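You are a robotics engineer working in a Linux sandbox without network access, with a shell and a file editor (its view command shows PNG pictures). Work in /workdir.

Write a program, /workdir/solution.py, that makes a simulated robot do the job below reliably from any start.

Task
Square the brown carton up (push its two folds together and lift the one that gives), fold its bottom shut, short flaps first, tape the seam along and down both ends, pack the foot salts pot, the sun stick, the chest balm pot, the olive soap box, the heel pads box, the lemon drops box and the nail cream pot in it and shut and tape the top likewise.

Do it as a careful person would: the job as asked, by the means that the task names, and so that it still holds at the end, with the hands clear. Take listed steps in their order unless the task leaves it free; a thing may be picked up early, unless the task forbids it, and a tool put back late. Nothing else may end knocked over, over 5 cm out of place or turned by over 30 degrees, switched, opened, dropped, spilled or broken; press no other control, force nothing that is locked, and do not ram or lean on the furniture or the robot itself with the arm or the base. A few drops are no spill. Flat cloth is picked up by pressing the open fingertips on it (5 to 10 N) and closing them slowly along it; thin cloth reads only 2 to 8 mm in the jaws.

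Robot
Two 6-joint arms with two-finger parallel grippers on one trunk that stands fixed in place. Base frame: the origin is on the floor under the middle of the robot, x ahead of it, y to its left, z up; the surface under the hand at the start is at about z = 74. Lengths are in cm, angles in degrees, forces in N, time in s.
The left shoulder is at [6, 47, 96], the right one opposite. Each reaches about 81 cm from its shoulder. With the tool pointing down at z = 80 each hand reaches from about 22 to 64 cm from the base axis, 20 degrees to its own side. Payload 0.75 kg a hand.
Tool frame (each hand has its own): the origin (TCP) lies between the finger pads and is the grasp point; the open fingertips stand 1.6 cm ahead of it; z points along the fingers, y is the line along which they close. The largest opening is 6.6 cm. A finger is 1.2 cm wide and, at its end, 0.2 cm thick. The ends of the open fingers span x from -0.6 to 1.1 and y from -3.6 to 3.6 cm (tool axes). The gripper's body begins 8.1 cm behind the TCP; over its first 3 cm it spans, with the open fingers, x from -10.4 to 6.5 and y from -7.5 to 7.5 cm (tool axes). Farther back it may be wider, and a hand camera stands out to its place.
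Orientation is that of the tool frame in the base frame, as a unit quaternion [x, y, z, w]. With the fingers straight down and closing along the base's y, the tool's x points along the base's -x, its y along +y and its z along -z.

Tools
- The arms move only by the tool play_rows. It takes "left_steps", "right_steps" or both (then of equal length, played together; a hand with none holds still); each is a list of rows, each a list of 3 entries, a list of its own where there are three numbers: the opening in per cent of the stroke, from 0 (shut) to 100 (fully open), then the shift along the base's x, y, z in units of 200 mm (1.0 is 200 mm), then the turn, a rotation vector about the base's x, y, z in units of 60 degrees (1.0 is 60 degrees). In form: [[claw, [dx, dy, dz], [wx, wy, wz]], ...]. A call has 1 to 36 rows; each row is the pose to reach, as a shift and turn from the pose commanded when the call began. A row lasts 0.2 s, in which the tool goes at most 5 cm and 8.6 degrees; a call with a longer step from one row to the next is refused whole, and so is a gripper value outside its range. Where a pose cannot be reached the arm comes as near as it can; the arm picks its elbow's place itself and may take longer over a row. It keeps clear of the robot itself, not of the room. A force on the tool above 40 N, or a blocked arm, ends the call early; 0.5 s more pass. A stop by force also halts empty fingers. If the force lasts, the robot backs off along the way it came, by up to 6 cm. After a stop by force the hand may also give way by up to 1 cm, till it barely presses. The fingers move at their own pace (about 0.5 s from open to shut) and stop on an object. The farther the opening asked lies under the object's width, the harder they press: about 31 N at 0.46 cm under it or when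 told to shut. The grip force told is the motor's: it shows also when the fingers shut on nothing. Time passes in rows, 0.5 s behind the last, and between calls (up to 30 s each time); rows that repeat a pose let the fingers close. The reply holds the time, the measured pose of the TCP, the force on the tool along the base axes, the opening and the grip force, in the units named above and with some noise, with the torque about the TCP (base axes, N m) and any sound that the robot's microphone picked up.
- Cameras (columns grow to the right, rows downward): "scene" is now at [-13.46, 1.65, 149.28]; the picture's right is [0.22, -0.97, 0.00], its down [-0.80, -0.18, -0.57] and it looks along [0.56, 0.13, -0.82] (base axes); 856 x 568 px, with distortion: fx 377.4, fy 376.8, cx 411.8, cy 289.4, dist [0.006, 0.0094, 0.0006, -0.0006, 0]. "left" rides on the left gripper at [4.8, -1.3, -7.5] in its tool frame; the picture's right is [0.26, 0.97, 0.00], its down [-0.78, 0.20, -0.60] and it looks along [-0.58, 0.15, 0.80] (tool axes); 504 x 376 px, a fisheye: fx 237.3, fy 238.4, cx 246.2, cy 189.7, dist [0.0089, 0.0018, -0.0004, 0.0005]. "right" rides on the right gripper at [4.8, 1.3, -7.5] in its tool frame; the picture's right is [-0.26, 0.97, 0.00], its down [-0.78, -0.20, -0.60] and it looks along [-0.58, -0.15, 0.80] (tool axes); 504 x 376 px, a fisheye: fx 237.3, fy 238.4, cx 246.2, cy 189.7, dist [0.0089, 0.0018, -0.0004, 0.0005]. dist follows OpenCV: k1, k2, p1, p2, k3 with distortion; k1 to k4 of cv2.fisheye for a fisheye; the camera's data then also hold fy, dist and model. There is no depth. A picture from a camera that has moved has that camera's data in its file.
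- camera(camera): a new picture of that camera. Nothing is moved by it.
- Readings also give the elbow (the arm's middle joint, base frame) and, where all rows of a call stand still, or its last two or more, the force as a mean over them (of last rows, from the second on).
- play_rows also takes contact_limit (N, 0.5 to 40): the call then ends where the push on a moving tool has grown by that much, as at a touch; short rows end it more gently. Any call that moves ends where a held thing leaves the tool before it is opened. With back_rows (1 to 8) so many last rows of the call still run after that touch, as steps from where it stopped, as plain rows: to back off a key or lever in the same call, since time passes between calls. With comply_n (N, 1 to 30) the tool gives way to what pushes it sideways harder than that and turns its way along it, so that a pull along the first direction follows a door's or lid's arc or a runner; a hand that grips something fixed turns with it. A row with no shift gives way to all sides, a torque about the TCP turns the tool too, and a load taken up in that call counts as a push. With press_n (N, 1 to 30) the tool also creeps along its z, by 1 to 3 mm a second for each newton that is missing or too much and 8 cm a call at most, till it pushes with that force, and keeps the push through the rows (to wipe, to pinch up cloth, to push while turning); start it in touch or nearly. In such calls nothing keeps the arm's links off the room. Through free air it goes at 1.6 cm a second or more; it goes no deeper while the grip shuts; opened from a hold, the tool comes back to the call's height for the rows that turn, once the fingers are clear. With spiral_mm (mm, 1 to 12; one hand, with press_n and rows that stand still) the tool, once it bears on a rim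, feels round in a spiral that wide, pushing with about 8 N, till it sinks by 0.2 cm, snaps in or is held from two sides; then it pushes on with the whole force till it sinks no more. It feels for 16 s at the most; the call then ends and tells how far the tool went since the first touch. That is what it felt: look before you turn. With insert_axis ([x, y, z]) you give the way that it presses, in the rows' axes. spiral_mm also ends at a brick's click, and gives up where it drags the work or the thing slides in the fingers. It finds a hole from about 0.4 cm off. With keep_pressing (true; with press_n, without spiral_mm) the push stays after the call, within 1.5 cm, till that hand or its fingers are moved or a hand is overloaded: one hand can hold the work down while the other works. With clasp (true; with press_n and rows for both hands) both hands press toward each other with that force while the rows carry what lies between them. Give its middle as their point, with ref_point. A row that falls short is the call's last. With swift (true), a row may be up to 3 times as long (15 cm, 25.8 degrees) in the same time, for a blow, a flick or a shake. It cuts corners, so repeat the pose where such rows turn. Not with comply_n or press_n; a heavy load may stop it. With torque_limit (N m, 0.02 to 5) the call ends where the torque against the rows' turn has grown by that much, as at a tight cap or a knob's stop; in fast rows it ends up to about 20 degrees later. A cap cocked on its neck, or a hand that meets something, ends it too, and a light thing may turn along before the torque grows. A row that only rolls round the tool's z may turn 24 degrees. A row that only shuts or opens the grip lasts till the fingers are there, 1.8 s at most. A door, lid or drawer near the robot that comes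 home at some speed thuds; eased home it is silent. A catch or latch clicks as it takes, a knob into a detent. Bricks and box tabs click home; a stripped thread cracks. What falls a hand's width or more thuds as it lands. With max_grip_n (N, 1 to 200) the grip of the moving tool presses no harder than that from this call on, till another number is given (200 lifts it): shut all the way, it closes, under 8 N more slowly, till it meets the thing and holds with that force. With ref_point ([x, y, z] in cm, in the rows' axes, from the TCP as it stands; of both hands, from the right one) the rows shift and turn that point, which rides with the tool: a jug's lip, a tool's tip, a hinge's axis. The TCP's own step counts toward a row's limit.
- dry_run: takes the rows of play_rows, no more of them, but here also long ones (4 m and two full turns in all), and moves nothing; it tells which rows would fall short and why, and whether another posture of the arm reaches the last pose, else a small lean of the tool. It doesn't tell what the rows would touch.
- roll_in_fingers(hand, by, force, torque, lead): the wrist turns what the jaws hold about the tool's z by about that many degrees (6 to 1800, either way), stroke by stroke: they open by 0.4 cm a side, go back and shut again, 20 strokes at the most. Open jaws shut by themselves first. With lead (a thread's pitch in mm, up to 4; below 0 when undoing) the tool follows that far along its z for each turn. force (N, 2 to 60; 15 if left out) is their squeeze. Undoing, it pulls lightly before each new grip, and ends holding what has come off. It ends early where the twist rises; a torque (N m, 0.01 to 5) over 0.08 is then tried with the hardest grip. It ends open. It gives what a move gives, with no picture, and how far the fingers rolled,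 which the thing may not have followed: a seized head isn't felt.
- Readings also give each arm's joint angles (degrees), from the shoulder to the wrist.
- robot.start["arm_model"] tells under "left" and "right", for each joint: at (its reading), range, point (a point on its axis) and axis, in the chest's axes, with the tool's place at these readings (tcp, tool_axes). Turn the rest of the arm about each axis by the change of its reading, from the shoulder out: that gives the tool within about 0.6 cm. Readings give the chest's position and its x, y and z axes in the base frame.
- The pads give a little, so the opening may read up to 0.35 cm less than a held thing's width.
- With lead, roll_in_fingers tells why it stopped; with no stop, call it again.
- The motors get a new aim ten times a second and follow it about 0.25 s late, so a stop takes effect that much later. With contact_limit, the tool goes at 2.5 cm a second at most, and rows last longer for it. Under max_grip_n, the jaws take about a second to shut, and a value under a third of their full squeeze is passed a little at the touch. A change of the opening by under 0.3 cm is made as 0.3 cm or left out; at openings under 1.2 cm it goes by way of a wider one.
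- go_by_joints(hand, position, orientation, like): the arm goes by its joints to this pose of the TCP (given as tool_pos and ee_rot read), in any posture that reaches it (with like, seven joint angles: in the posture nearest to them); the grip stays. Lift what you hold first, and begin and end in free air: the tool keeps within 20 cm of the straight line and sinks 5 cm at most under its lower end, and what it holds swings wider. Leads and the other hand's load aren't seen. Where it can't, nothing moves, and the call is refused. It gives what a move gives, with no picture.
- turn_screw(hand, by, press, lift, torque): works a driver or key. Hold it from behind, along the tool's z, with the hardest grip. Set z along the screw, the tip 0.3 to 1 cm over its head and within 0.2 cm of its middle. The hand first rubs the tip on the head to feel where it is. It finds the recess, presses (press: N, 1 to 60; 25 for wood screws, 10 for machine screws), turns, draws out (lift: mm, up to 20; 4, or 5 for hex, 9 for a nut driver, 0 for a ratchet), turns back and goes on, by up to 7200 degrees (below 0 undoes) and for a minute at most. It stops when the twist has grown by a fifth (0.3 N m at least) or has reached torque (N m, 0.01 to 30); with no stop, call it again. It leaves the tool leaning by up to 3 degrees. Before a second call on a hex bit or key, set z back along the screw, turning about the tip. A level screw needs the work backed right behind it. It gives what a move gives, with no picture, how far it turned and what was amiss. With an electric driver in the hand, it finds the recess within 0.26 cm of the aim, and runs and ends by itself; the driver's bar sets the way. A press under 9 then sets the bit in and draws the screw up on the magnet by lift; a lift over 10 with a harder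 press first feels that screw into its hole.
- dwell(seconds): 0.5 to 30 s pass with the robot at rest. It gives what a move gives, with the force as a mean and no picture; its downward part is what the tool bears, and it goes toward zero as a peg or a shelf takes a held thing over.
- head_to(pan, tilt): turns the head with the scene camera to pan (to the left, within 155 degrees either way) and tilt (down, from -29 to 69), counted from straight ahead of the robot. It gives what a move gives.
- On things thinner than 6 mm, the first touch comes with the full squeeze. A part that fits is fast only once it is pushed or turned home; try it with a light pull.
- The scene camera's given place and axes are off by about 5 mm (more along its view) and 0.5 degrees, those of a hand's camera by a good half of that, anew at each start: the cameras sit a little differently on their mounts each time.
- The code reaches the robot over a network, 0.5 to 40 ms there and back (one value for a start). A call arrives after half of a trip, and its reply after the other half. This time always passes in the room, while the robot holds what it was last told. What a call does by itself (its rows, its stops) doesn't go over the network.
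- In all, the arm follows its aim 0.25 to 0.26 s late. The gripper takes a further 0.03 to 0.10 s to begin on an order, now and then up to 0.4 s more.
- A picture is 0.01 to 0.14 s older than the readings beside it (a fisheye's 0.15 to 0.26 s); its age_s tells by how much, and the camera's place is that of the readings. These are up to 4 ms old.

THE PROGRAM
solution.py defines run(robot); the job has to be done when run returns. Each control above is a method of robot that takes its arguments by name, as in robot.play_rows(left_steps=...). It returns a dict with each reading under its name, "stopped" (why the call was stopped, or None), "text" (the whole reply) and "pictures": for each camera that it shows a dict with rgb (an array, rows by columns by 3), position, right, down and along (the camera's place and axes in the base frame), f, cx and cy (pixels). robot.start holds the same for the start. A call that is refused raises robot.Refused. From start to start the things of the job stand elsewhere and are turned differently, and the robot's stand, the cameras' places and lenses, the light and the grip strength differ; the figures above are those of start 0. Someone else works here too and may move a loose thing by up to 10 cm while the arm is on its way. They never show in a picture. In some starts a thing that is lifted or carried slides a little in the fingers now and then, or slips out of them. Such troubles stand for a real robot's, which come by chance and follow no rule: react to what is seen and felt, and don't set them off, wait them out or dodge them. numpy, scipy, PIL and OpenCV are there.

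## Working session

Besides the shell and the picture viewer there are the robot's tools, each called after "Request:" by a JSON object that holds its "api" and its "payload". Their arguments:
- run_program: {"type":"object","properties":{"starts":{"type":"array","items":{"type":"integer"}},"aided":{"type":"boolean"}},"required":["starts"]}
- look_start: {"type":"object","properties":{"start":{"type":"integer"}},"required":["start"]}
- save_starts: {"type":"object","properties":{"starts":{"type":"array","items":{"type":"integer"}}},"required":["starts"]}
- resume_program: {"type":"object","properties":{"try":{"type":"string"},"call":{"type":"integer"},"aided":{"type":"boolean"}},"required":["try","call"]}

Start 0 reads:
time_s: 0.0
left_tool_pos: [39.1, 21.95, 101.28]
left_ee_rot: [0.002, 1.0, 0.005, -0.006]
left_ft_force: [-0.1, -0.3, -0.1]
left_wrist_torque: [0.0, 0.03, -0.03]
left_opening: 6.59
left_grip_force: 0.1
left_joint angles: [37.1, 11.8, 0.0, 83.7, 0.0, 85.5, 36.9]
left_elbow: [15.51, 39.8, 124.09]
right_tool_pos: [34.3, -8.14, 98.45]
right_ee_rot: [-0.002, 1.0, -0.007, -0.005]
right_ft_force: [-0.2, -0.1, -0.5]
right_wrist_torque: [0.04, 0.01, 0.0]
right_opening: 6.59
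right_grip_force: 0.1
right_joint angles: [53.9, 25.9, 0.0, 67.8, 0.0, 87.3, 53.7]
right_elbow: [16.91, -32.12, 120.39]
chest position: [-0.01, -0.01, 96.0]
chest axes: [[1.0, 0.0, 0.0], [0.0, 1.0, 0.0], [0.0, 0.0, 1.0]]
head pan, tilt: [12.9, 54.9]
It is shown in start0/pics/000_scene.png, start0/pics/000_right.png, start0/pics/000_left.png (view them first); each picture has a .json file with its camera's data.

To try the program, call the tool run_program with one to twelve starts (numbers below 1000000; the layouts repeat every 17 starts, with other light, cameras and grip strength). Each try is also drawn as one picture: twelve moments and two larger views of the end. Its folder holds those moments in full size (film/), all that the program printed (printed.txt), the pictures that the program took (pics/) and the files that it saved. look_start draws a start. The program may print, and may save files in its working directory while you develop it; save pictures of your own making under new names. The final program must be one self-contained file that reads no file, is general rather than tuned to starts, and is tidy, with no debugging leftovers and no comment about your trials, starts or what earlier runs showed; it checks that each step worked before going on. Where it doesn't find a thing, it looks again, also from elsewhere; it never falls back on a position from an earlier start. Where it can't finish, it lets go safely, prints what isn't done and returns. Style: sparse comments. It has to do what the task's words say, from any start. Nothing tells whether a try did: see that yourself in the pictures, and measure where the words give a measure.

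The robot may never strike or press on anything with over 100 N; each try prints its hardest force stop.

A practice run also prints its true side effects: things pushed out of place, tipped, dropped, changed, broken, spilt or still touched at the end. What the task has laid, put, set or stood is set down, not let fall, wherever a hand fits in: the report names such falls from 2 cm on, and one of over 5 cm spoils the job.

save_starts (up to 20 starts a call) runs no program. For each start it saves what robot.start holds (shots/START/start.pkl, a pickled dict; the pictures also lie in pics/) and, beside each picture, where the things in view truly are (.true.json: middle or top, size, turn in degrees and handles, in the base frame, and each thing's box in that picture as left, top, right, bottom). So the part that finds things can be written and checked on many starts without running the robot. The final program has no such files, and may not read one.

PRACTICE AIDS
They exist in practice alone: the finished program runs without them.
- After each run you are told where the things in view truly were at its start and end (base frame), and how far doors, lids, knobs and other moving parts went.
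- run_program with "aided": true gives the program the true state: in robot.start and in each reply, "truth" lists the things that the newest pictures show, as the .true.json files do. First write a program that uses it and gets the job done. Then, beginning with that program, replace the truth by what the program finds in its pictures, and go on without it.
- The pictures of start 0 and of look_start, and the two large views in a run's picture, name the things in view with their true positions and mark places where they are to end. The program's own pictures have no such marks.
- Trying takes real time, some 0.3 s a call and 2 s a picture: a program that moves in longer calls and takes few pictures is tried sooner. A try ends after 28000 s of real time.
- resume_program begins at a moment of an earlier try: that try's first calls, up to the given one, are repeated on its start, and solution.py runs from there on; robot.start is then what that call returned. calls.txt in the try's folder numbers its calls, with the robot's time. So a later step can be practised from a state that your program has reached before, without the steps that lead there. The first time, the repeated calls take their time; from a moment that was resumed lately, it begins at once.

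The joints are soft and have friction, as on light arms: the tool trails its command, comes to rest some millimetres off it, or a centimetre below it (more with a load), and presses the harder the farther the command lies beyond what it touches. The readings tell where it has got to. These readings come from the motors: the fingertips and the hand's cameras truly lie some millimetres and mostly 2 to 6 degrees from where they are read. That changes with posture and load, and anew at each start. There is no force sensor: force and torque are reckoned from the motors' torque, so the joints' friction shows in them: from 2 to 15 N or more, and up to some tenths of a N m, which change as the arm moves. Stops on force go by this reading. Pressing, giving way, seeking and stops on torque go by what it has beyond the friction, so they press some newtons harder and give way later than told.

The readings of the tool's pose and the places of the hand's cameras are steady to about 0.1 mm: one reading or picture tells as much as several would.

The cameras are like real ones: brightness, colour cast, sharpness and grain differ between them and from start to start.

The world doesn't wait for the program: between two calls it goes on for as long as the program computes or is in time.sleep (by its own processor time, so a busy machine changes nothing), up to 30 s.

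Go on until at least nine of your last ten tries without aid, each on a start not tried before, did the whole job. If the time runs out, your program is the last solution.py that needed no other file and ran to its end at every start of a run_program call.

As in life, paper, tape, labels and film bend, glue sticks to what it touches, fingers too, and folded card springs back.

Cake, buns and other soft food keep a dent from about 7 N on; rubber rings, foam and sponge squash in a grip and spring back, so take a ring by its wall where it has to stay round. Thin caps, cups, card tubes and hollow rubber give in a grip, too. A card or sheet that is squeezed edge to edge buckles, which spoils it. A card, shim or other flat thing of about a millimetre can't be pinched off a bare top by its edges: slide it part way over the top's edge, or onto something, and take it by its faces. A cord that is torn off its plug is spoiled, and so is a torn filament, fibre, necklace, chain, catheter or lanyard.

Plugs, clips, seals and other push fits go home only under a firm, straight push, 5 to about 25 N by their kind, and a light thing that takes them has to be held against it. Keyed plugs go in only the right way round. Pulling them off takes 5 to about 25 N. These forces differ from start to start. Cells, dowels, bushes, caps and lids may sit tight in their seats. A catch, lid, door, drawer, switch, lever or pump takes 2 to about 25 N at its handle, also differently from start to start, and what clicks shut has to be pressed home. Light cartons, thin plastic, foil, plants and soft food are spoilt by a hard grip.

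```bash
cd /workdir; ls -laR . | head -50; cat start0/pics/*.json; nproc; free -g; python3 -V; python3 -c "import cv2, scipy, numpy; print(cv2.__version__, scipy.__version__, numpy.__version__)"
```

```text
.:
total 16
drwxr-xr-x  4 agent agent 4096 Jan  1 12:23 .
drwxr-xr-x 22 root  root  4096 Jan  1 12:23 ..
drwxr-xr-x  2 agent agent 4096 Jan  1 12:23 pics
drwxr-xr-x  3 agent agent 4096 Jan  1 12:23 start0

./pics:
total 8
drwxr-xr-x 2 agent agent 4096 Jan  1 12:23 .
drwxr-xr-x 4 agent agent 4096 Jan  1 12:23 ..

./start0:
total 12
drwxr-xr-x 3 agent agent 4096 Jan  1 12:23 .
drwxr-xr-x 4 agent agent 4096 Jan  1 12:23 ..
drwxr-xr-x 2 agent agent 4096 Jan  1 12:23 pics

./start0/pics:
total 1292
drwxr-xr-x 2 agent agent   4096 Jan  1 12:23 .
drwxr-xr-x 3 agent agent   4096 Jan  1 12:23 ..
-rw-r--r-- 1 agent agent    271 Jan  1  1970 000_left.json
-rw-r--r-- 1 agent agent 301665 Jan  1  1970 000_left.png
-rw-r--r-- 1 agent agent    273 Jan  1  1970 000_right.json
-rw-r--r-- 1 agent agent 257177 Jan  1  1970 000_right.png
-rw-r--r-- 1 agent agent    270 Jan  1  1970 000_scene.json
-rw-r--r-- 1 agent agent 738730 Jan  1  1970 000_scene.png
{"position": [34.47, 20.63, 108.78], "right": [-0.2517, 0.9677, 0.0128], "down": [0.7845, 0.1962, 0.5882], "along": [0.5667, 0.158, -0.8086], "f": 237.3, "cx": 246.2, "cy": 189.7, "fy": 238.4, "dist": [0.0089, 0.0018, -0.0004, 0.0005], "model": "fisheye", "age_s": 0.249}{"position": [29.53, -6.83, 105.94], "right": [0.253, 0.9673, -0.0172], "down": [0.7824, -0.1941, 0.5918], "along": [0.5692, -0.1633, -0.8059], "f": 237.3, "cx": 246.2, "cy": 189.7, "fy": 238.4, "dist": [0.0089, 0.0018, -0.0004, 0.0005], "model": "fisheye", "age_s": 0.223}{"position": [-13.46, 1.65, 149.28], "right": [0.2227, -0.9749, 0.0], "down": [-0.7976, -0.1822, -0.575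], "along": [0.5605, 0.128, -0.8182], "f": 377.4, "cx": 411.8, "cy": 289.4, "fy": 376.8, "dist": [0.006, 0.0094, 0.0006, -0.0006, 0], "model": "radial", "age_s": 0.03}2
               total        used        free      shared  buff/cache   available
Mem:               3           0           3           0           0           3
Swap:              0           0           0
Python 3.13.15
4.12.0 1.16.1 2.3.5
```

View /workdir/start0/pics/000_scene.png

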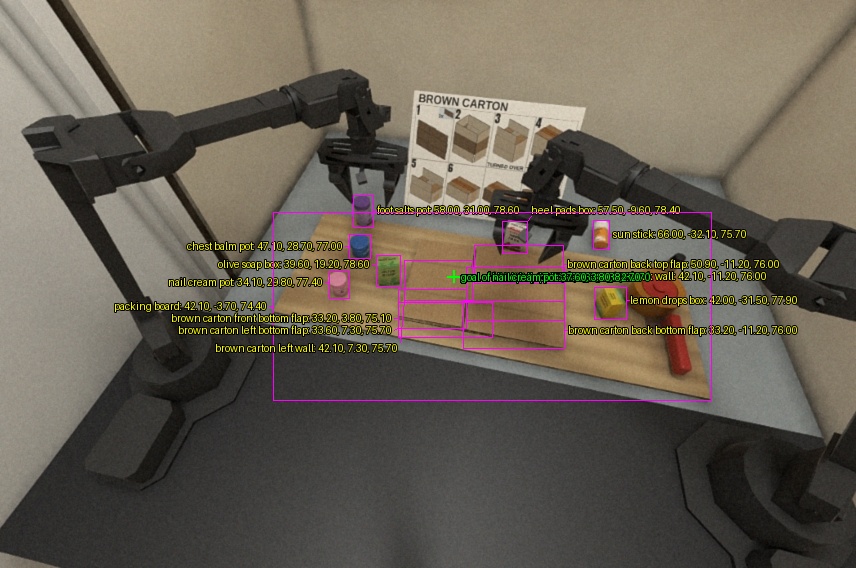

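View /workdir/start0/pics/000_left.png

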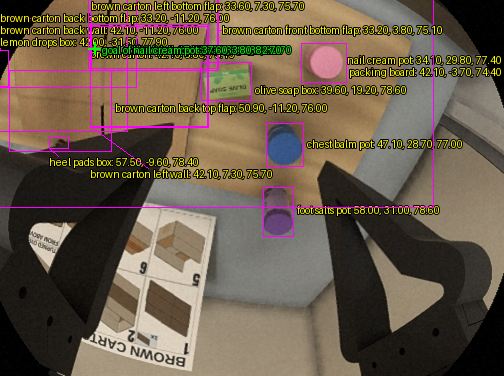

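View /workdir/start0/pics/000_right.png

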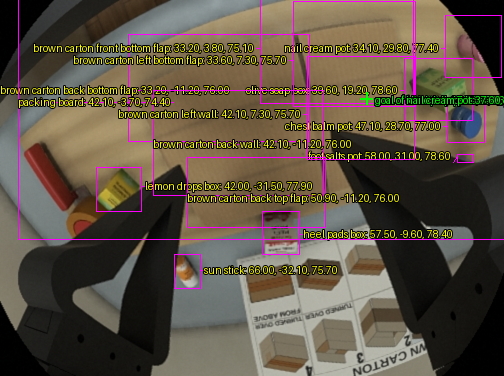

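Request:
{"api": "save_starts", "payload": {"starts": [0,1,2,3,4,5,6,7,8,9,10,11,12,13,14,15,16]}}

```text
shots/0: start.pkl, pics/000_scene.true.json, pics/000_right.true.json, pics/000_left.true.json
shots/1: start.pkl, pics/000_scene.true.json, pics/000_right.true.json, pics/000_left.true.json
shots/2: start.pkl, pics/000_scene.true.json, pics/000_right.true.json, pics/000_left.true.json
shots/3: start.pkl, pics/000_scene.true.json, pics/000_right.true.json, pics/000_left.true.json
shots/4: start.pkl, pics/000_scene.true.json, pics/000_right.true.json, pics/000_left.true.json
shots/5: start.pkl, pics/000_scene.true.json, pics/000_right.true.json, pics/000_left.true.json
shots/6: start.pkl, pics/000_scene.true.json, pics/000_right.true.json, pics/000_left.true.json
shots/7: start.pkl, pics/000_scene.true.json, pics/000_right.true.json, pics/000_left.true.json
shots/8: start.pkl, pics/000_scene.true.json, pics/000_right.true.json, pics/000_left.true.json
shots/9: start.pkl, pics/000_scene.true.json, pics/000_right.true.json, pics/000_left.true.json
shots/10: start.pkl, pics/000_scene.true.json, pics/000_right.true.json, pics/000_left.true.json
shots/11: start.pkl, pics/000_scene.true.json, pics/000_right.true.json, pics/000_left.true.json
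shots/12: start.pkl, pics/000_scene.true.json, pics/000_right.true.json, pics/000_left.true.json
shots/13: start.pkl, pics/000_scene.true.json, pics/000_right.true.json, pics/000_left.true.json
shots/14: start.pkl, pics/000_scene.true.json, pics/000_right.true.json, pics/000_left.true.json
shots/15: start.pkl, pics/000_scene.true.json, pics/000_right.true.json, pics/000_left.true.json
shots/16: start.pkl, pics/000_scene.true.json, pics/000_right.true.json, pics/000_left.true.json
```

```bash
cd /workdir; ls -R shots/0; cat shots/0/pics/000_scene.true.json; echo; python3 -c "
import pickle
d=pickle.load(open('shots/0/start.pkl','rb'))
for k,v in d.items():
    if k=='pictures':
        for c,p in v.items(): print(c,{a:(b if a!='rgb' else b.shape) for a,b in p.items()})
    else: print(k,':',v)
"
```

```text
shots/0:
pics
start.pkl

shots/0/pics:
000_left.json
000_left.png
000_left.true.json
000_right.json
000_right.png
000_right.true.json
000_scene.json
000_scene.png
000_scene.true.json
{"time_s": 0.0, "things": [{"name": "brown carton", "centre": [42.1, 3.8, 75.1], "size": [22.0, 10.1, 0.4], "yaw": -90.0, "tilt": 0, "foot_top_z": [74.9, 75.2]}, {"name": "foot salts pot", "centre": [58.0, 31.0, 78.6], "size": [4.6, 4.6, 7.5], "yaw": 7.0, "tilt": 0, "foot_top_z": [74.9, 82.4], "box": [353, 195, 373, 227]}, {"name": "brown carton inside", "top": [37.6, 3.8, 82.7], "size": [20.8, 13.8], "yaw": -90.0}, {"name": "sun stick", "centre": [66.0, -32.1, 75.7], "size": [3.6, 3.6, 7.8], "yaw": -95.0, "tilt": 89, "foot_top_z": [73.1, 78.3], "box": [593, 220, 609, 249]}, {"name": "chest balm pot", "centre": [47.1, 28.7, 77.0], "size": [5.0, 5.0, 4.2], "yaw": 162.0, "tilt": 0, "foot_top_z": [74.9, 79.1], "box": [349, 234, 370, 258]}, {"name": "olive soap box", "centre": [39.6, 19.2, 78.6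], "size": [5.0, 3.0, 7.5], "yaw": -70.0, "tilt": 0, "foot_top_z": [74.9, 82.4], "box": [376, 255, 400, 286]}, {"name": "heel pads box", "centre": [57.5, -9.6, 78.4], "size": [5.0, 2.8, 7.0], "yaw": -106.0, "tilt": 0, "foot_top_z": [74.9, 81.9], "box": [502, 221, 527, 253]}, {"name": "lemon drops box", "centre": [42.0, -31.5, 77.9], "size": [4.5, 3.2, 6.0], "yaw": 17.0, "tilt": 0, "foot_top_z": [74.9, 80.9], "box": [594, 287, 626, 319]}, {"name": "nail cream pot", "centre": [34.1, 29.8, 77.4], "size": [4.2, 4.2, 5.0], "yaw": 127.0, "tilt": 0, "foot_top_z": [74.9, 79.9], "box": [329, 271, 349, 298]}, {"name": "brown carton back bottom flap", "centre": [33.2, -11.2, 76.0], "handles": [[30.2, -14.8, 76.0]], "moves": "turns", "axis": [0.0, -1.0, 0.0], "pivot": [37.0, -11.2, 76.0], "now": 0.0, "shut_open": [90.0, 0.0], "box": [463, 301, 564, 348]}, {"name": "brown carton back wall", "centre": [42.1, -11.2, 76.0], "moves": "turns", "axis": [-1.0, 0.0, 0.0], "pivot": [42.0, -22.2, 75.8], "now": 178.0, "shut_open": [90.0, 0.0], "box": [466, 267, 564, 320]}, {"name": "packing board", "centre": [42.1, -3.7, 74.4], "size": [94.0, 34.0, 0.9], "yaw": -90.0, "tilt": 0, "foot_top_z": [74.0, 74.9], "box": [273, 212, 711, 400]}, {"name": "brown carton front bottom flap", "centre": [33.2, 3.8, 75.1], "handles": [[30.2, 7.3, 75.1]], "moves": "turns", "axis": [0.0, 1.0, 0.0], "pivot": [37.0, 3.8, 75.1], "now": 0.0, "shut_open": [90.0, 0.0], "box": [398, 302, 492, 337]}, {"name": "brown carton left bottom flap", "centre": [33.6, 7.3, 75.7], "handles": [[30.6, 4.9, 75.8]], "moves": "turns", "axis": [0.0, -1.0, 0.03], "pivot": [37.4, 7.3, 75.7], "now": 0.0, "shut_open": [90.0, 0.0], "box": [398, 289, 466, 328]}, {"name": "brown carton back top flap", "centre": [50.9, -11.2, 76.0], "handles": [[53.9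, -11.2, 76.0]], "moves": "turns", "axis": [0.0, 1.0, 0.0], "pivot": [47.1, -11.2, 76.0], "now": 0.0, "shut_open": [90.0, 0.0], "box": [474, 245, 563, 283]}, {"name": "brown carton left wall", "centre": [42.1, 7.3, 75.7], "moves": "turns", "axis": [-1.0, 0.0, 0.0], "pivot": [42.1, -0.2, 75.8], "now": 2.0, "shut_open": [90.0, 0.0], "box": [404, 260, 472, 300]}]}
stopped : None
text : time_s: 0.0
left_tool_pos: [39.1, 21.95, 101.28]
left_ee_rot: [0.002, 1.0, 0.005, -0.006]
left_ft_force: [-0.1, -0.3, -0.1]
left_wrist_torque: [0.0, 0.03, -0.03]
left_opening: 6.59
left_grip_force: 0.1
left_joint angles: [37.1, 11.8, 0.0, 83.7, 0.0, 85.5, 36.9]
left_elbow: [15.51, 39.8, 124.09]
right_tool_pos: [34.3, -8.14, 98.45]
right_ee_rot: [-0.002, 1.0, -0.007, -0.005]
right_ft_force: [-0.2, -0.1, -0.5]
right_wrist_torque: [0.04, 0.01, 0.0]
right_opening: 6.59
right_grip_force: 0.1
right_joint angles: [53.9, 25.9, 0.0, 67.8, 0.0, 87.3, 53.7]
right_elbow: [16.91, -32.12, 120.39]
chest position: [-0.01, -0.01, 96.0]
chest axes: [[1.0, 0.0, 0.0], [0.0, 1.0, 0.0], [0.0, 0.0, 1.0]]
head pan, tilt: [12.9, 54.9]
time_s : 0.0
left_tool_pos : [39.1, 21.95, 101.28]
left_ee_rot : [0.002, 1.0, 0.005, -0.006]
left_ft_force : [-0.1, -0.3, -0.1]
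left_wrist_torque : [0.0, 0.03, -0.03]
left_opening : 6.59
left_grip_force : 0.1
left_joint angles : [37.1, 11.8, 0.0, 83.7, 0.0, 85.5, 36.9]
left_elbow : [15.51, 39.8, 124.09]
right_tool_pos : [34.3, -8.14, 98.45]
right_ee_rot : [-0.002, 1.0, -0.007, -0.005]
right_ft_force : [-0.2, -0.1, -0.5]
right_wrist_torque : [0.04, 0.01, 0.0]
right_opening : 6.59
right_grip_force : 0.1
right_joint angles : [53.9, 25.9, 0.0, 67.8, 0.0, 87.3, 53.7]
right_elbow : [16.91, -32.12, 120.39]
chest position : [-0.01, -0.01, 96.0]
chest axes : [[1.0, 0.0, 0.0], [0.0, 1.0, 0.0], [0.0, 0.0, 1.0]]
head pan, tilt : [12.9, 54.9]
scene {'position': array([-13.46,   1.65, 149.28]), 'right': array([ 0.2227, -0.9749,  0.    ]), 'down': array([-0.7976, -0.1822, -0.575 ]), 'along': array([ 0.5605,  0.128 , -0.8182]), 'f': 377.4, 'cx': 411.8, 'cy': 289.4, 'fy': 376.8, 'dist': array([ 0.006 ,  0.0094,  0.0006, -0.0006,  0.    ]), 'model': 'radial', 'age_s': 0.03, 'rgb': (568, 856, 3)}
right {'position': array([ 29.53,  -6.83, 105.94]), 'right': array([ 0.253 ,  0.9673, -0.0172]), 'down': array([ 0.7824, -0.1941,  0.5918]), 'along': array([ 0.5692, -0.1633, -0.8059]), 'f': 237.3, 'cx': 246.2, 'cy': 189.7, 'fy': 238.4, 'dist': array([ 0.0089,  0.0018, -0.0004,  0.0005]), 'model': 'fisheye', 'age_s': 0.223, 'rgb': (376, 504, 3)}
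left {'position': array([ 34.47,  20.63, 108.78]), 'right': array([-0.2517,  0.9677,  0.0128]), 'down': array([0.7845, 0.1962, 0.5882]), 'along': array([ 0.5667,  0.158 , -0.8086]), 'f': 237.3, 'cx': 246.2, 'cy': 189.7, 'fy': 238.4, 'dist': array([ 0.0089,  0.0018, -0.0004,  0.0005]), 'model': 'fisheye', 'age_s': 0.249, 'rgb': (376, 504, 3)}
arm_model : {'left': {'at': [37.15, 11.83, 0.0, 83.66, -0.02, 85.49, 36.88], 'range': [[-175.0, 175.0], [-104.0, 70.0], [0.0, 0.0], [2.0, 178.0], [-175.0, 175.0], [-105.0, 126.0], [-175.0, 175.0]], 'point': [[6.0, 47.0, -4.8], [6.0, 47.0, 0.0], [6.0, 47.0, 0.0], [15.55, 39.77, 28.14], [31.42, 27.75, 26.23], [39.35, 21.73, 25.27], [39.21, 21.85, 14.8]], 'axis': [[0.0, 0.0, -1.0], [0.6039, 0.7971, 0.0], [0.0, 0.0, 0.0], [0.6039, 0.7971, 0.0], [-0.7934, 0.6011, 0.0957], [0.6039, 0.7971, 0.0004], [0.0134, -0.0106, 0.9999]], 'slides': [False, False, False, False, False, False, False], 'tcp': [39.09, 21.95, 5.3], 'tool_axes': [[-0.9999, 0.0039, 0.0127], [0.004, 0.9999, 0.0106], [-0.0126, 0.0106, -0.9999]]}, 'right': {'at': [53.95, 25.93, 0.0, 67.82, -0.03, 87.26, 53.69], 'range': [[-175.0, 175.0], [-104.0, 70.0], [0.0, 0.0], [2.0, 178.0], [-175.0, 175.0], [-105.0, 126.0], [-175.0, 175.0]], 'point': [[6.0, -47.0, -4.81], [6.0, -47.0, 0.0], [6.0, -47.0, 0.0], [16.87, -32.06, 24.38], [28.62, -15.93, 23.07], [34.49, -7.86, 22.41], [34.39, -8.02, 11.94]], 'axis': [[0.0, 0.0, 1.0], [-0.8085, 0.5885, 0.0], [0.0, 0.0, 0.0], [-0.8085, 0.5885, 0.0], [0.5873, 0.8067, -0.0655], [-0.8085, 0.5885, -0.0005], [-0.01, -0.0146, -0.9998]], 'slides': [False, False, False, False, False, False, False], 'tcp': [34.3, -8.15, 2.44], 'tool_axes': [[-1.0, -0.0037, 0.0093], [-0.0038, 0.9999, -0.0146], [-0.0092, -0.0146, -0.9999]]}}
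```

View /workdir/shots/0/pics/000_scene.png

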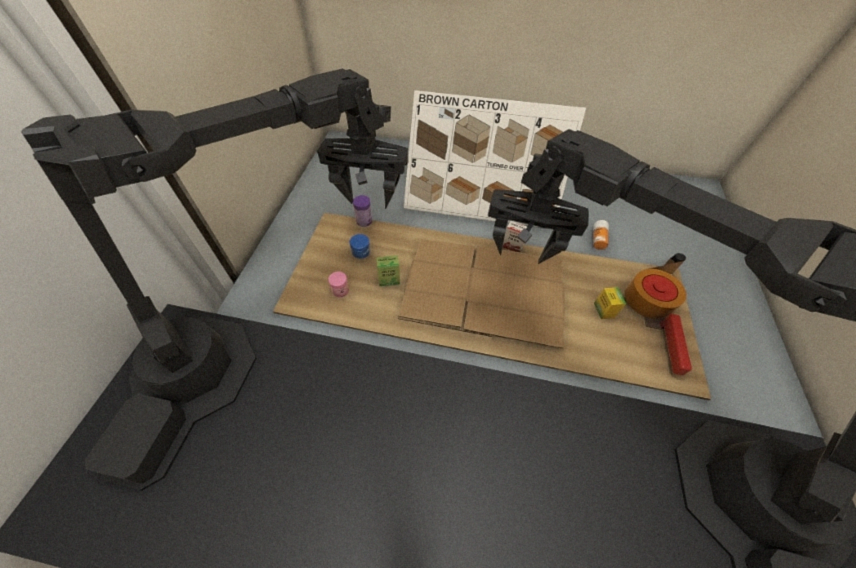

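```bash
cd /workdir; cat > mont.py <<'E'
import sys
from PIL import Image, ImageDraw
def mont(files,out,cols,crop=None,scale=1.0,labels=None):
    ims=[]
    for i,f in enumerate(files):
        im=Image.open(f).convert('RGB') if isinstance(f,str) else f
        if crop: im=im.crop(crop)
        if scale!=1: im=im.resize((int(im.width*scale),int(im.height*scale)),Image.LANCZOS)
        d=ImageDraw.Draw(im); d.text((3,3),str(labels[i] if labels else (f if isinstance(f,str) else i))[-40:],fill=(255,255,0))
        ims.append(im)
    w=max(i.width for i in ims);h=max(i.height for i in ims)
    rows=(len(ims)+cols-1)//cols
    M=Image.new('RGB',(w*cols,h*rows))
    for i,im in enumerate(ims): M.paste(im,((i%cols)*w,(i//cols)*h))
    M.save(out)
E
mkdir -p v; python3 -c "
from mont import *
mont([f'shots/{i}/pics/000_scene.png' for i in range(0,6)],'v/a.png',2)
mont([f'shots/{i}/pics/000_scene.png' for i in range(6,12)],'v/b.png',2)
mont([f'shots/{i}/pics/000_scene.png' for i in range(12,17)],'v/c.png',2)
"
python3 -c "
import json,pickle
for s in range(17):
    T={}
    for c in ['left','right','scene']:
        for t in json.load(open(f'shots/{s}/pics/000_{c}.true.json'))['things']: T[t['name']]=t
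    d=pickle.load(open(f'shots/{s}/start.pkl','rb'))
    print('==',s,d['left_tool_pos'],d['right_tool_pos'],d['chest position'],d['head pan, tilt'],d['scene']['position'])
    for n,t in T.items():
        if 'flap' in n: continue
        print('  ',n,t.get('centre',t.get('top')),t.get('size'),t.get('yaw'),t.get('tilt'),t.get('pivot',''),t.get('axis',''),t.get('now',''))
"
```

```text
Traceback (most recent call last):
  File "<string>", line 8, in <module>
    print('==',s,d['left_tool_pos'],d['right_tool_pos'],d['chest position'],d['head pan, tilt'],d['scene']['position'])
                                                                                                ~^^^^^^^^^
KeyError: 'scene'
```

View /workdir/v/a.png

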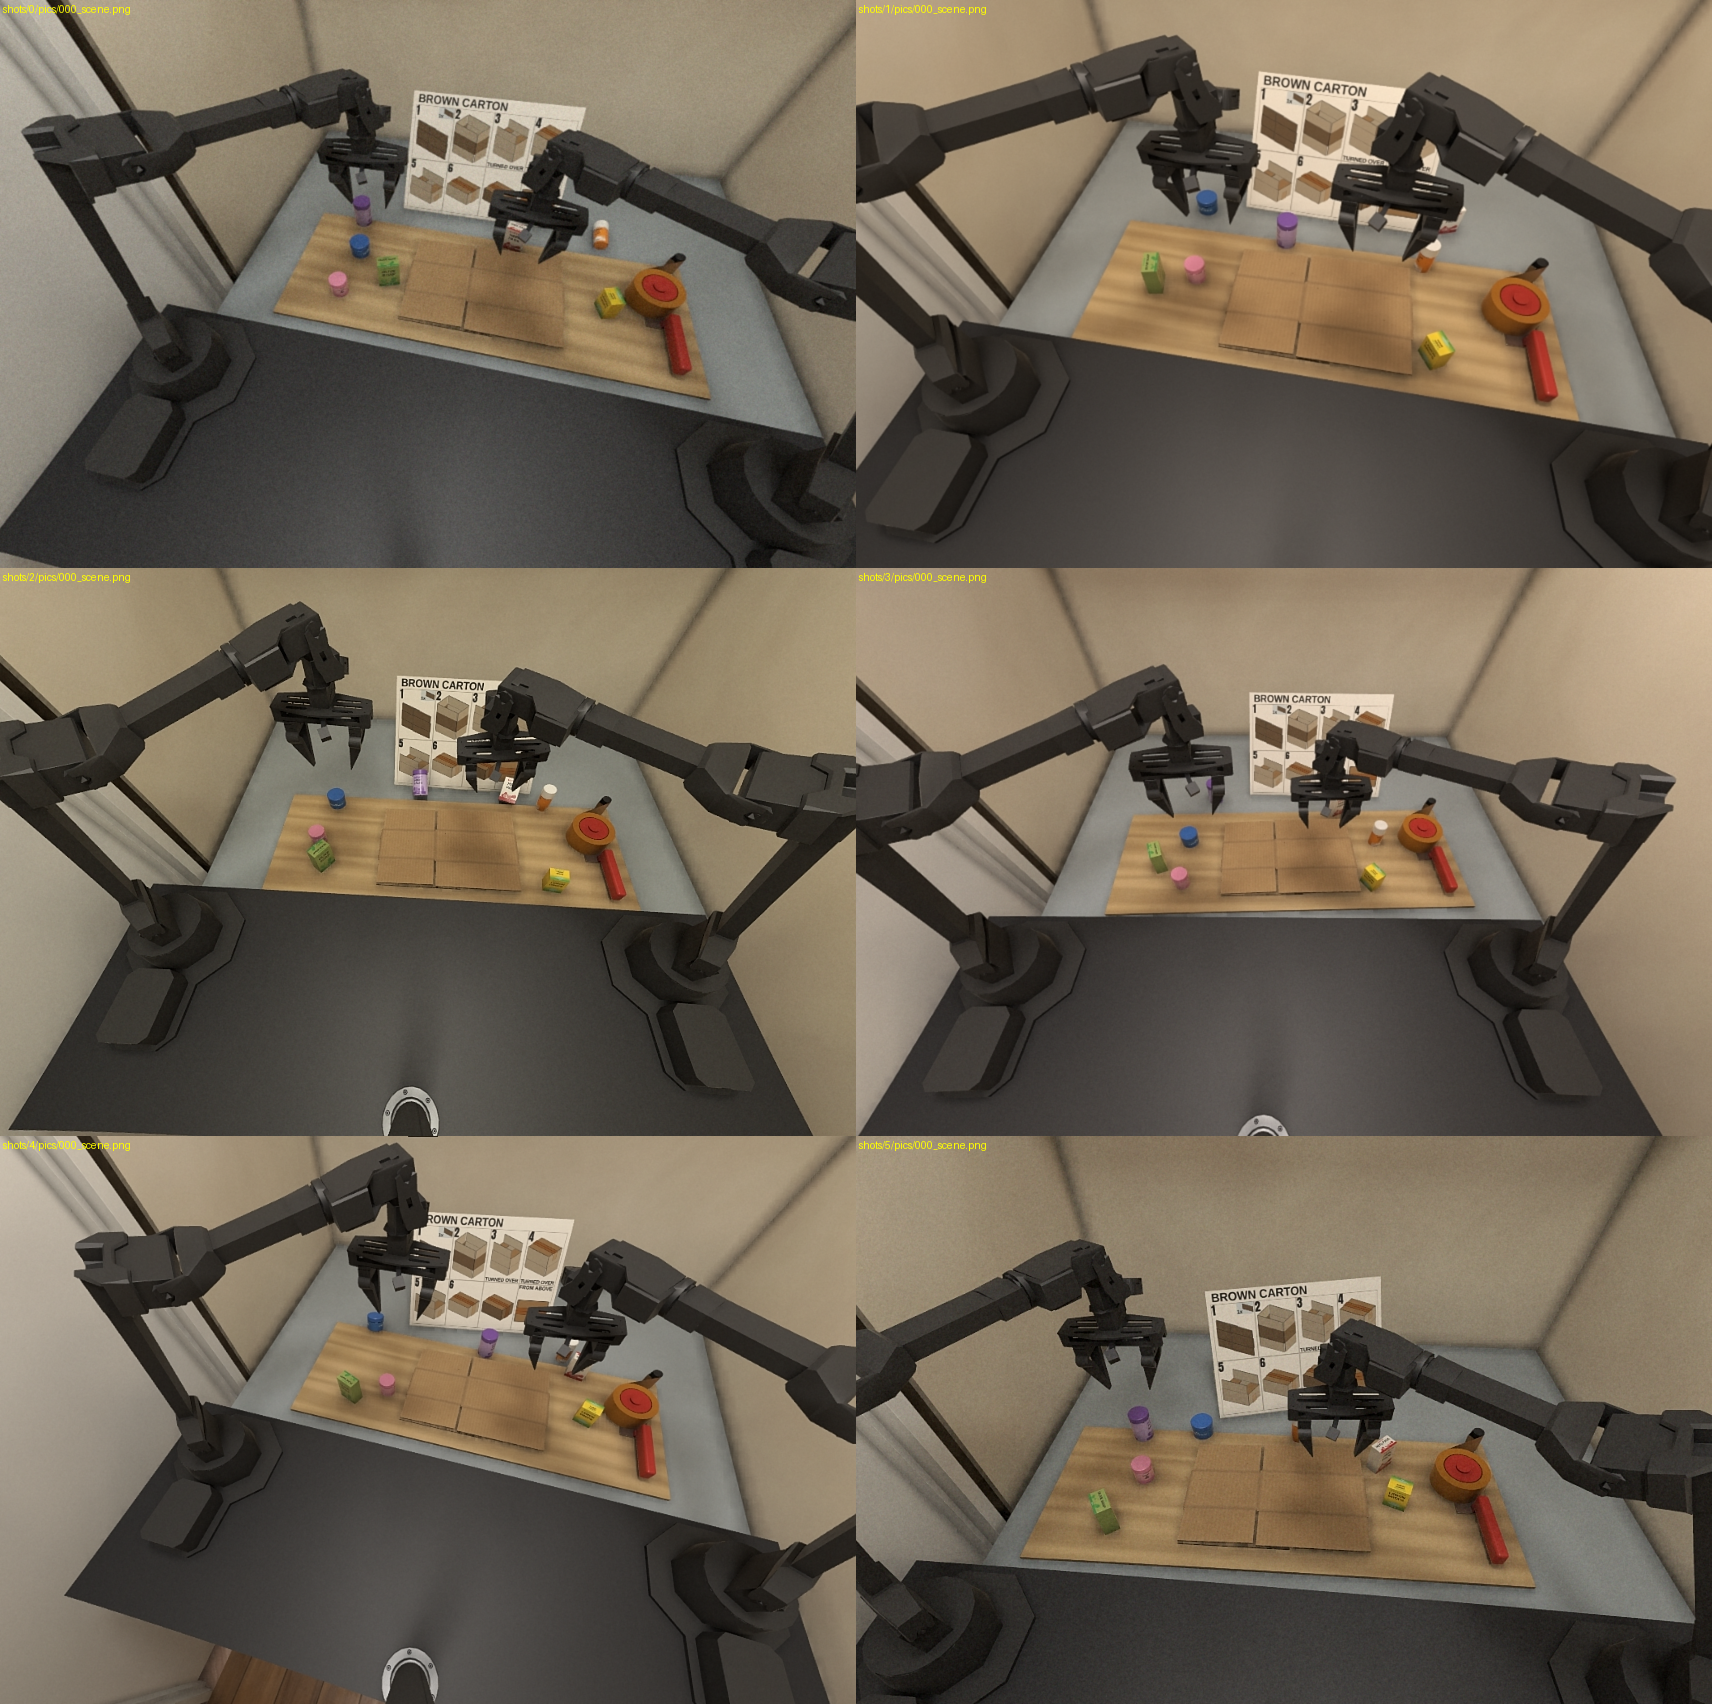

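```bash
cd /workdir; python3 -c "
import json,pickle
for s in range(17):
    T={}
    for c in ['left','right','scene']:
        for t in json.load(open(f'shots/{s}/pics/000_{c}.true.json'))['things']: T[t['name']]=t
    d=pickle.load(open(f'shots/{s}/start.pkl','rb'))
    print('==',s,d['chest position'],d['head pan, tilt'],d['pictures']['scene']['position'],d['pictures']['scene']['f'])
    for n,t in T.items():
        if 'flap' in n or 'wall' in n or 'inside' in n: continue
        print('  ',n[:9],t.get('centre',t.get('top')),t.get('size') if s==0 or 'carton' in n else '',t.get('yaw'),t.get('tilt') or '',end=';')
    print()
"
```

```text
== 0 [-0.01, -0.01, 96.0] [12.9, 54.9] [-13.46   1.65 149.28] 377.4
   brown car [42.1, 3.8, 75.1] [22.0, 10.1, 0.4] -90.0 ;   foot salt [58.0, 31.0, 78.6] [4.6, 4.6, 7.5] 7.0 ;   sun stick [66.0, -32.1, 75.7] [3.6, 3.6, 7.8] -95.0 89;   chest bal [47.1, 28.7, 77.0] [5.0, 5.0, 4.2] 162.0 ;   olive soa [39.6, 19.2, 78.6] [5.0, 3.0, 7.5] -70.0 ;   heel pads [57.5, -9.6, 78.4] [5.0, 2.8, 7.0] -106.0 ;   lemon dro [42.0, -31.5, 77.9] [4.5, 3.2, 6.0] 17.0 ;   nail crea [34.1, 29.8, 77.4] [4.2, 4.2, 5.0] 127.0 ;   packing b [42.1, -3.7, 74.4] [94.0, 34.0, 0.9] -90.0 ;
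== 1 [-0.01, 0.0, 96.01] [10.3, 54.2] [-13.32   1.34 149.37] 433.9
   foot salt [54.0, 7.9, 78.6]  25.0 ;   sun stick [52.0, -22.6, 78.8]  -163.0 ;   chest bal [62.3, 28.5, 76.1]  -100.0 ;   olive soa [37.2, 33.1, 78.6]  13.0 ;   heel pads [65.8, -28.4, 77.5]  111.0 ;   lemon dro [29.6, -23.6, 77.9]  28.0 ;   nail crea [40.5, 25.3, 77.4]  8.0 ;   packing b [37.5, -1.5, 74.4]  -90.0 ;
== 2 [-0.01, -0.01, 96.02] [3.2, 57.4] [-13.56   0.4  148.97] 329.2
   foot salt [58.5, 2.2, 77.9]  83.0 55;   sun stick [53.9, -34.2, 78.8]  -14.0 ;   chest bal [51.5, 26.4, 77.0]  97.0 ;   olive soa [30.3, 26.1, 78.6]  143.0 ;   heel pads [57.8, -24.8, 77.2]  -108.0 52;   lemon dro [27.2, -32.7, 77.9]  -98.0 ;   nail crea [37.4, 28.8, 77.4]  -21.0 ;   packing b [37.5, -6.5, 74.4]  -90.0 ;
== 3 [-0.01, -0.02, 96.01] [-0.1, 53.8] [-1.3160e+01 -2.0000e-02  1.4943e+02] 325.7
   foot salt [63.8, 16.5, 77.7]  -75.0 ;   sun stick [45.9, -31.3, 78.8]  -70.0 ;   chest bal [45.6, 22.1, 77.0]  -33.0 ;   olive soa [37.2, 29.0, 78.6]  -160.0 ;   heel pads [58.2, -21.8, 78.4]  118.0 ;   lemon dro [31.8, -27.7, 77.9]  34.0 ;   nail crea [31.4, 22.3, 77.4]  12.0 ;   packing b [40.8, -6.1, 74.4]  -88.0 ;
== 4 [0.01, -0.01, 95.99] [15.3, 59.7] [-14.07   1.81 148.68] 336.6
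   foot salt [58.7, -1.2, 78.6]  -24.0 ;   sun stick [62.8, -23.2, 77.9]  92.0 ;   chest bal [60.6, 33.2, 76.8]  -178.0 19;   olive soa [33.7, 31.1, 78.6]  66.0 ;   heel pads [56.9, -26.5, 78.4]  78.0 ;   lemon dro [42.3, -29.1, 77.9]  69.0 ;   nail crea [37.9, 22.3, 77.4]  -175.0 ;   packing b [42.5, -1.5, 74.4]  -90.0 ;
== 5 [-0.0, -0.0, 96.01] [4.5, 45.3] [-12.37   0.65 150.61] 435.5
   brown car [41.3, 10.5, 75.1] [22.0, 10.1, 0.4] -89.0 ;   foot salt [55.7, 35.1, 78.6]  -176.0 ;   sun stick [57.9, -1.1, 78.8]  156.0 ;   chest bal [57.7, 21.5, 77.0]  74.0 ;   olive soa [32.0, 35.4, 78.6]  -146.0 ;   heel pads [51.1, -19.1, 78.4]  -47.0 ;   lemon dro [41.5, -21.5, 77.9]  69.0 ;   nail crea [43.6, 31.5, 77.4]  128.0 ;   packing b [41.5, 3.0, 74.4]  -89.0 ;
== 6 [0.01, -0.01, 96.01] [9.4, 52.7] [-13.15   1.25 149.58] 458.1
   brown car [41.5, 7.2, 75.1] [22.0, 10.1, 0.4] -89.0 ;   foot salt [55.7, 22.8, 78.6]  -135.0 ;   sun stick [65.7, -12.4, 75.7]  92.0 89;   chest bal [57.7, 14.1, 77.0]  -12.0 ;   olive soa [43.5, 30.0, 78.6]  65.0 ;   heel pads [46.1, -26.4, 78.4]  -89.0 ;   lemon dro [39.4, -24.2, 77.9]  48.0 ;   nail crea [30.6, 22.7, 77.4]  -53.0 ;   packing b [41.6, -0.3, 74.4]  -89.0 ;
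== 7 [0.01, -0.0, 95.99] [-14.8, 48.6] [-12.9   -2.06 150.14] 389.5
   foot salt [47.0, 15.7, 78.6]  97.0 ;   sun stick [70.4, -29.2, 77.9]  131.0 ;   chest bal [48.6, 28.5, 77.0]  85.0 ;   olive soa [33.9, 24.2, 78.6]  -146.0 ;   heel pads [47.6, -27.4, 78.4]  -174.0 ;   lemon dro [32.7, -30.1, 77.9]  178.0 ;   nail crea [41.8, 26.6, 77.4]  -167.0 ;   packing b [40.7, -6.9, 74.4]  -88.0 ;
== 8 [-0.0, 0.0, 96.0] [4.9, 49.6] [-12.53   0.7  149.72] 431.0
   foot salt [64.7, 23.3, 77.7]  23.0 ;   sun stick [55.3, -23.6, 78.8]  -44.0 ;   chest bal [57.1, 0.1, 77.0]  -83.0 ;   olive soa [39.2, 20.6, 78.6]  -152.0 ;   heel pads [66.7, -36.7, 77.5]  65.0 ;   lemon dro [29.4, -25.5, 77.9]  26.0 ;   nail crea [37.3, 30.8, 77.4]  126.0 ;   packing b [41.2, -1.3, 74.4]  -89.0 ;
== 9 [0.01, -0.0, 96.0] [-0.2, 45.3] [-1.2340e+01 -3.0000e-02  1.5061e+02] 363.5
   foot salt [65.2, 18.2, 76.2]  -88.0 89;   sun stick [66.9, -30.4, 75.8]  -87.0 89;   chest bal [59.3, 0.0, 77.0]  -126.0 ;   olive soa [35.3, 18.3, 78.6]  94.0 ;   heel pads [48.5, -30.9, 78.4]  -76.0 ;   lemon dro [40.1, -29.5, 77.9]  -6.0 ;   nail crea [30.6, 30.1, 77.4]  -136.0 ;   packing b [42.5, -5.3, 74.4]  -89.0 ;
== 10 [-0.0, -0.0, 96.0] [0.5, 52.4] [-1.3010e+01  6.0000e-02  1.4962e+02] 435.0
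   foot salt [70.1, 21.8, 77.7]  72.0 ;   sun stick [51.7, -22.4, 78.8]  -165.0 ;   chest bal [47.2, 36.0, 77.0]  31.0 ;   olive soa [34.9, 35.7, 78.6]  -119.0 ;   heel pads [61.7, -5.1, 76.3]  -89.0 75;   lemon dro [29.6, -26.9, 77.9]  7.0 ;   nail crea [39.9, 23.8, 77.4]  -113.0 ;   packing b [41.3, 1.1, 74.4]  -89.0 ;
== 11 [0.0, -0.01, 95.99] [9.4, 58.4] [-13.76   1.15 148.84] 404.3
   brown car [36.0, 4.5, 75.1] [22.0, 10.1, 0.4] -89.0 ;   foot salt [65.3, 24.2, 77.7]  -146.0 ;   sun stick [45.9, -26.5, 78.8]  3.0 ;   chest bal [41.8, 32.9, 77.0]  -137.0 ;   olive soa [30.7, 31.7, 78.6]  161.0 ;   heel pads [59.6, -22.9, 75.4]  88.0 90;   lemon dro [26.0, -27.9, 77.9]  -58.0 ;   nail crea [36.2, 21.4, 77.4]  -169.0 ;   packing b [36.2, -3.0, 74.4]  -89.0 ;
== 12 [0.0, -0.01, 96.0] [-14.5, 58.9] [-13.95  -1.74 148.78] 330.0
   foot salt [45.0, 29.9, 78.6]  -25.0 ;   sun stick [47.2, -26.2, 78.8]  165.0 ;   chest bal [52.6, 4.8, 77.0]  -6.0 ;   olive soa [31.5, 29.5, 78.6]  118.0 ;   heel pads [41.0, -27.1, 78.4]  -112.0 ;   lemon dro [32.2, -28.3, 77.9]  -3.0 ;   nail crea [31.4, 19.5, 77.4]  164.0 ;   packing b [36.7, -3.4, 74.4]  -89.0 ;
== 13 [-0.01, 0.02, 96.0] [-5.0, 58.1] [-13.66  -0.62 148.88] 375.8
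   foot salt [48.1, 21.2, 78.6]  -136.0 ;   sun stick [57.5, -7.2, 76.8]  -108.0 71;   chest bal [47.1, 31.7, 77.0]  -175.0 ;   olive soa [39.3, 19.7, 78.6]  123.0 ;   heel pads [68.1, -26.4, 77.5]  -40.0 ;   lemon dro [30.7, -26.7, 77.9]  -137.0 ;   nail crea [27.2, 28.2, 77.4]  122.0 ;   packing b [37.1, -2.4, 74.4]  -90.0 ;
== 14 [-0.0, -0.01, 95.97] [14.2, 59.1] [-13.97   1.7  148.76] 367.1
   foot salt [66.0, 24.2, 76.3]  -97.0 89;   sun stick [62.6, -26.8, 77.9]  -169.0 ;   chest bal [54.2, 29.3, 77.0]  79.0 ;   olive soa [43.5, 15.7, 78.6]  162.0 ;   heel pads [56.0, -32.5, 78.4]  -180.0 ;   lemon dro [40.5, -30.8, 77.9]  2.0 ;   nail crea [31.6, 23.2, 77.4]  -135.0 ;   packing b [42.5, -6.5, 74.4]  -90.0 ;
== 15 [-0.01, -0.01, 96.0] [15.6, 56.1] [-13.67   1.96 149.14] 420.8
   foot salt [58.1, 13.4, 78.6]  45.0 ;   sun stick [54.0, -19.0, 78.8]  -73.0 ;   chest bal [56.1, 28.3, 77.0]  117.0 ;   olive soa [32.4, 35.1, 78.6]  -33.0 ;   heel pads [50.7, -25.6, 78.4]  -128.0 ;   lemon dro [30.8, -24.6, 77.9]  125.0 ;   nail crea [37.9, 29.1, 77.4]  -82.0 ;   packing b [41.9, 1.3, 74.4]  -87.0 ;
== 16 [-0.01, -0.0, 95.99] [-15.0, 42.8] [-12.42  -2.21 150.99] 387.7
   foot salt [64.9, 20.9, 76.2]  83.0 89;   sun stick [65.3, -14.8, 75.7]  -92.0 89;   chest bal [59.3, -4.7, 77.0]  -84.0 ;   olive soa [44.5, 25.8, 78.6]  -173.0 ;   heel pads [53.6, -30.3, 78.4]  52.0 ;   lemon dro [30.8, -34.2, 77.9]  11.0 ;   nail crea [35.2, 22.0, 77.4]  6.0 ;   packing b [42.5, -6.5, 74.4]  -90.0 ;
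```

```bash
cd /workdir; cat > lib0.py <<'E'
import numpy as np, cv2, math, pickle
from scipy.spatial.transform import Rotation as Rot
np.set_printoptions(precision=2, suppress=True, linewidth=160)
A = lambda *a: np.array(a, float)
def unit(v):
    v = np.asarray(v, float); return v / np.linalg.norm(v)
def frame(z, y):
    z = unit(z); y = np.asarray(y, float); y = unit(y - z * (y @ z))
    return np.column_stack([np.cross(y, z), y, z])
def rot(axis, deg):
    return Rot.from_rotvec(unit(axis) * math.radians(deg)).as_matrix()
DOWN = frame([0, 0, -1], [0, 1, 0])
class Bot:
    def __init__(s, robot):
        s.r = robot; s.last = robot.start
        s.cmd = {h: s.pose(h) for h in ('left', 'right')}
        s.grip = {h: min(100, s.last[h + '_opening'] / 6.59 * 100) for h in ('left', 'right')}
    def pose(s, h):
        return np.array(s.last[h + '_tool_pos']), Rot.from_quat(s.last[h + '_ee_rot']).as_matrix()
    def path(s, h, way, v, w):
        p, R = s.cmd[h]; g = s.grip[h]; out = []
        for q, Q, gg in way:
            q = p if q is None else np.asarray(q, float); Q = R if Q is None else Q; gg = g if gg is None else gg
            rv = Rot.from_matrix(Q @ R.T).as_rotvec()
            n = max(1, math.ceil(np.linalg.norm(q - p) / v - 1e-6), math.ceil(math.degrees(np.linalg.norm(rv)) / w - 1e-6))
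            for i in range(1, n + 1):
                out.append((p + (q - p) * i / n, Rot.from_rotvec(rv * i / n).as_matrix() @ R, gg))
            p, R, g = q, Q, gg
        return out
    def go(s, left=None, right=None, v=3.0, w=8.0, hold=0, **kw):
        P = {h: s.path(h, way, v, w) for h, way in (('left', left), ('right', right)) if way}
        n = max(len(x) for x in P.values()) + hold
        for h in P: P[h] += [P[h][-1]] * (n - len(P[h]))
        for k in range(0, n, 36):
            args = {}
            for h in P:
                p0, R0 = s.cmd[h]
                args[h + '_steps'] = [[float(g), ((p - p0) / 20).tolist(), (Rot.from_matrix(R @ R0.T).as_rotvec() / math.radians(60)).tolist()] for p, R, g in P[h][k:k + 36]]
            s.last = s.r.play_rows(**args, **kw)
            for h in P:
                p, R, g = P[h][k:k + 36][-1]
                s.cmd[h] = (p, R); s.grip[h] = g
            if s.last['stopped']:
                print('STOP', s.last['stopped'])
                for h in P: s.cmd[h] = s.pose(h)
                break
        return s.last
    def pic(s, c):
        s.last = s.r.camera(camera=c)
        return s.last['pictures'][c]
E
cat > e1.py <<'E'
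def run(robot):
    b=Bot(robot)
    r=b.go(left=[([35,35,105],DOWN,100)],right=[([30,-40,105],DOWN,100)])
    print(r['text']); print(r.keys(), r['pictures'].keys())
    r=robot.head_to(pan=0,tilt=42); print(r['text'],r['pictures'].keys())
    r=robot.camera(camera='scene'); print(r['text']); print(r.get('truth'))
    # sheet
    b.go(right=[([48,-6,100],rot([0,1,0],-45)@DOWN,100)],hold=2); print(b.last['text'])
    b.pic('right')
    b.go(right=[([56,-10,95],rot([0,1,0],-45)@DOWN,100)],hold=2); b.pic('right')
    b.go(right=[([56,2,95],rot([0,1,0],-45)@DOWN,100)],hold=2); b.pic('right')
    b.go(right=[([42,-42,100],DOWN,100)],hold=2); b.pic('right')
    b.go(right=[([42,-42,88],DOWN,100)],hold=2); b.pic('right')
    b.go(right=[([50,-42,88],DOWN,100)],hold=2); b.pic('right')
    b.go(right=[([58,-42,88],DOWN,100)],hold=2); b.pic('right')
    b.go(right=[([35,-42,88],DOWN,100)],hold=2); b.pic('right')
    print(b.last['text'])
E
cat lib0.py e1.py > solution.py
```

```text
(no output)
```

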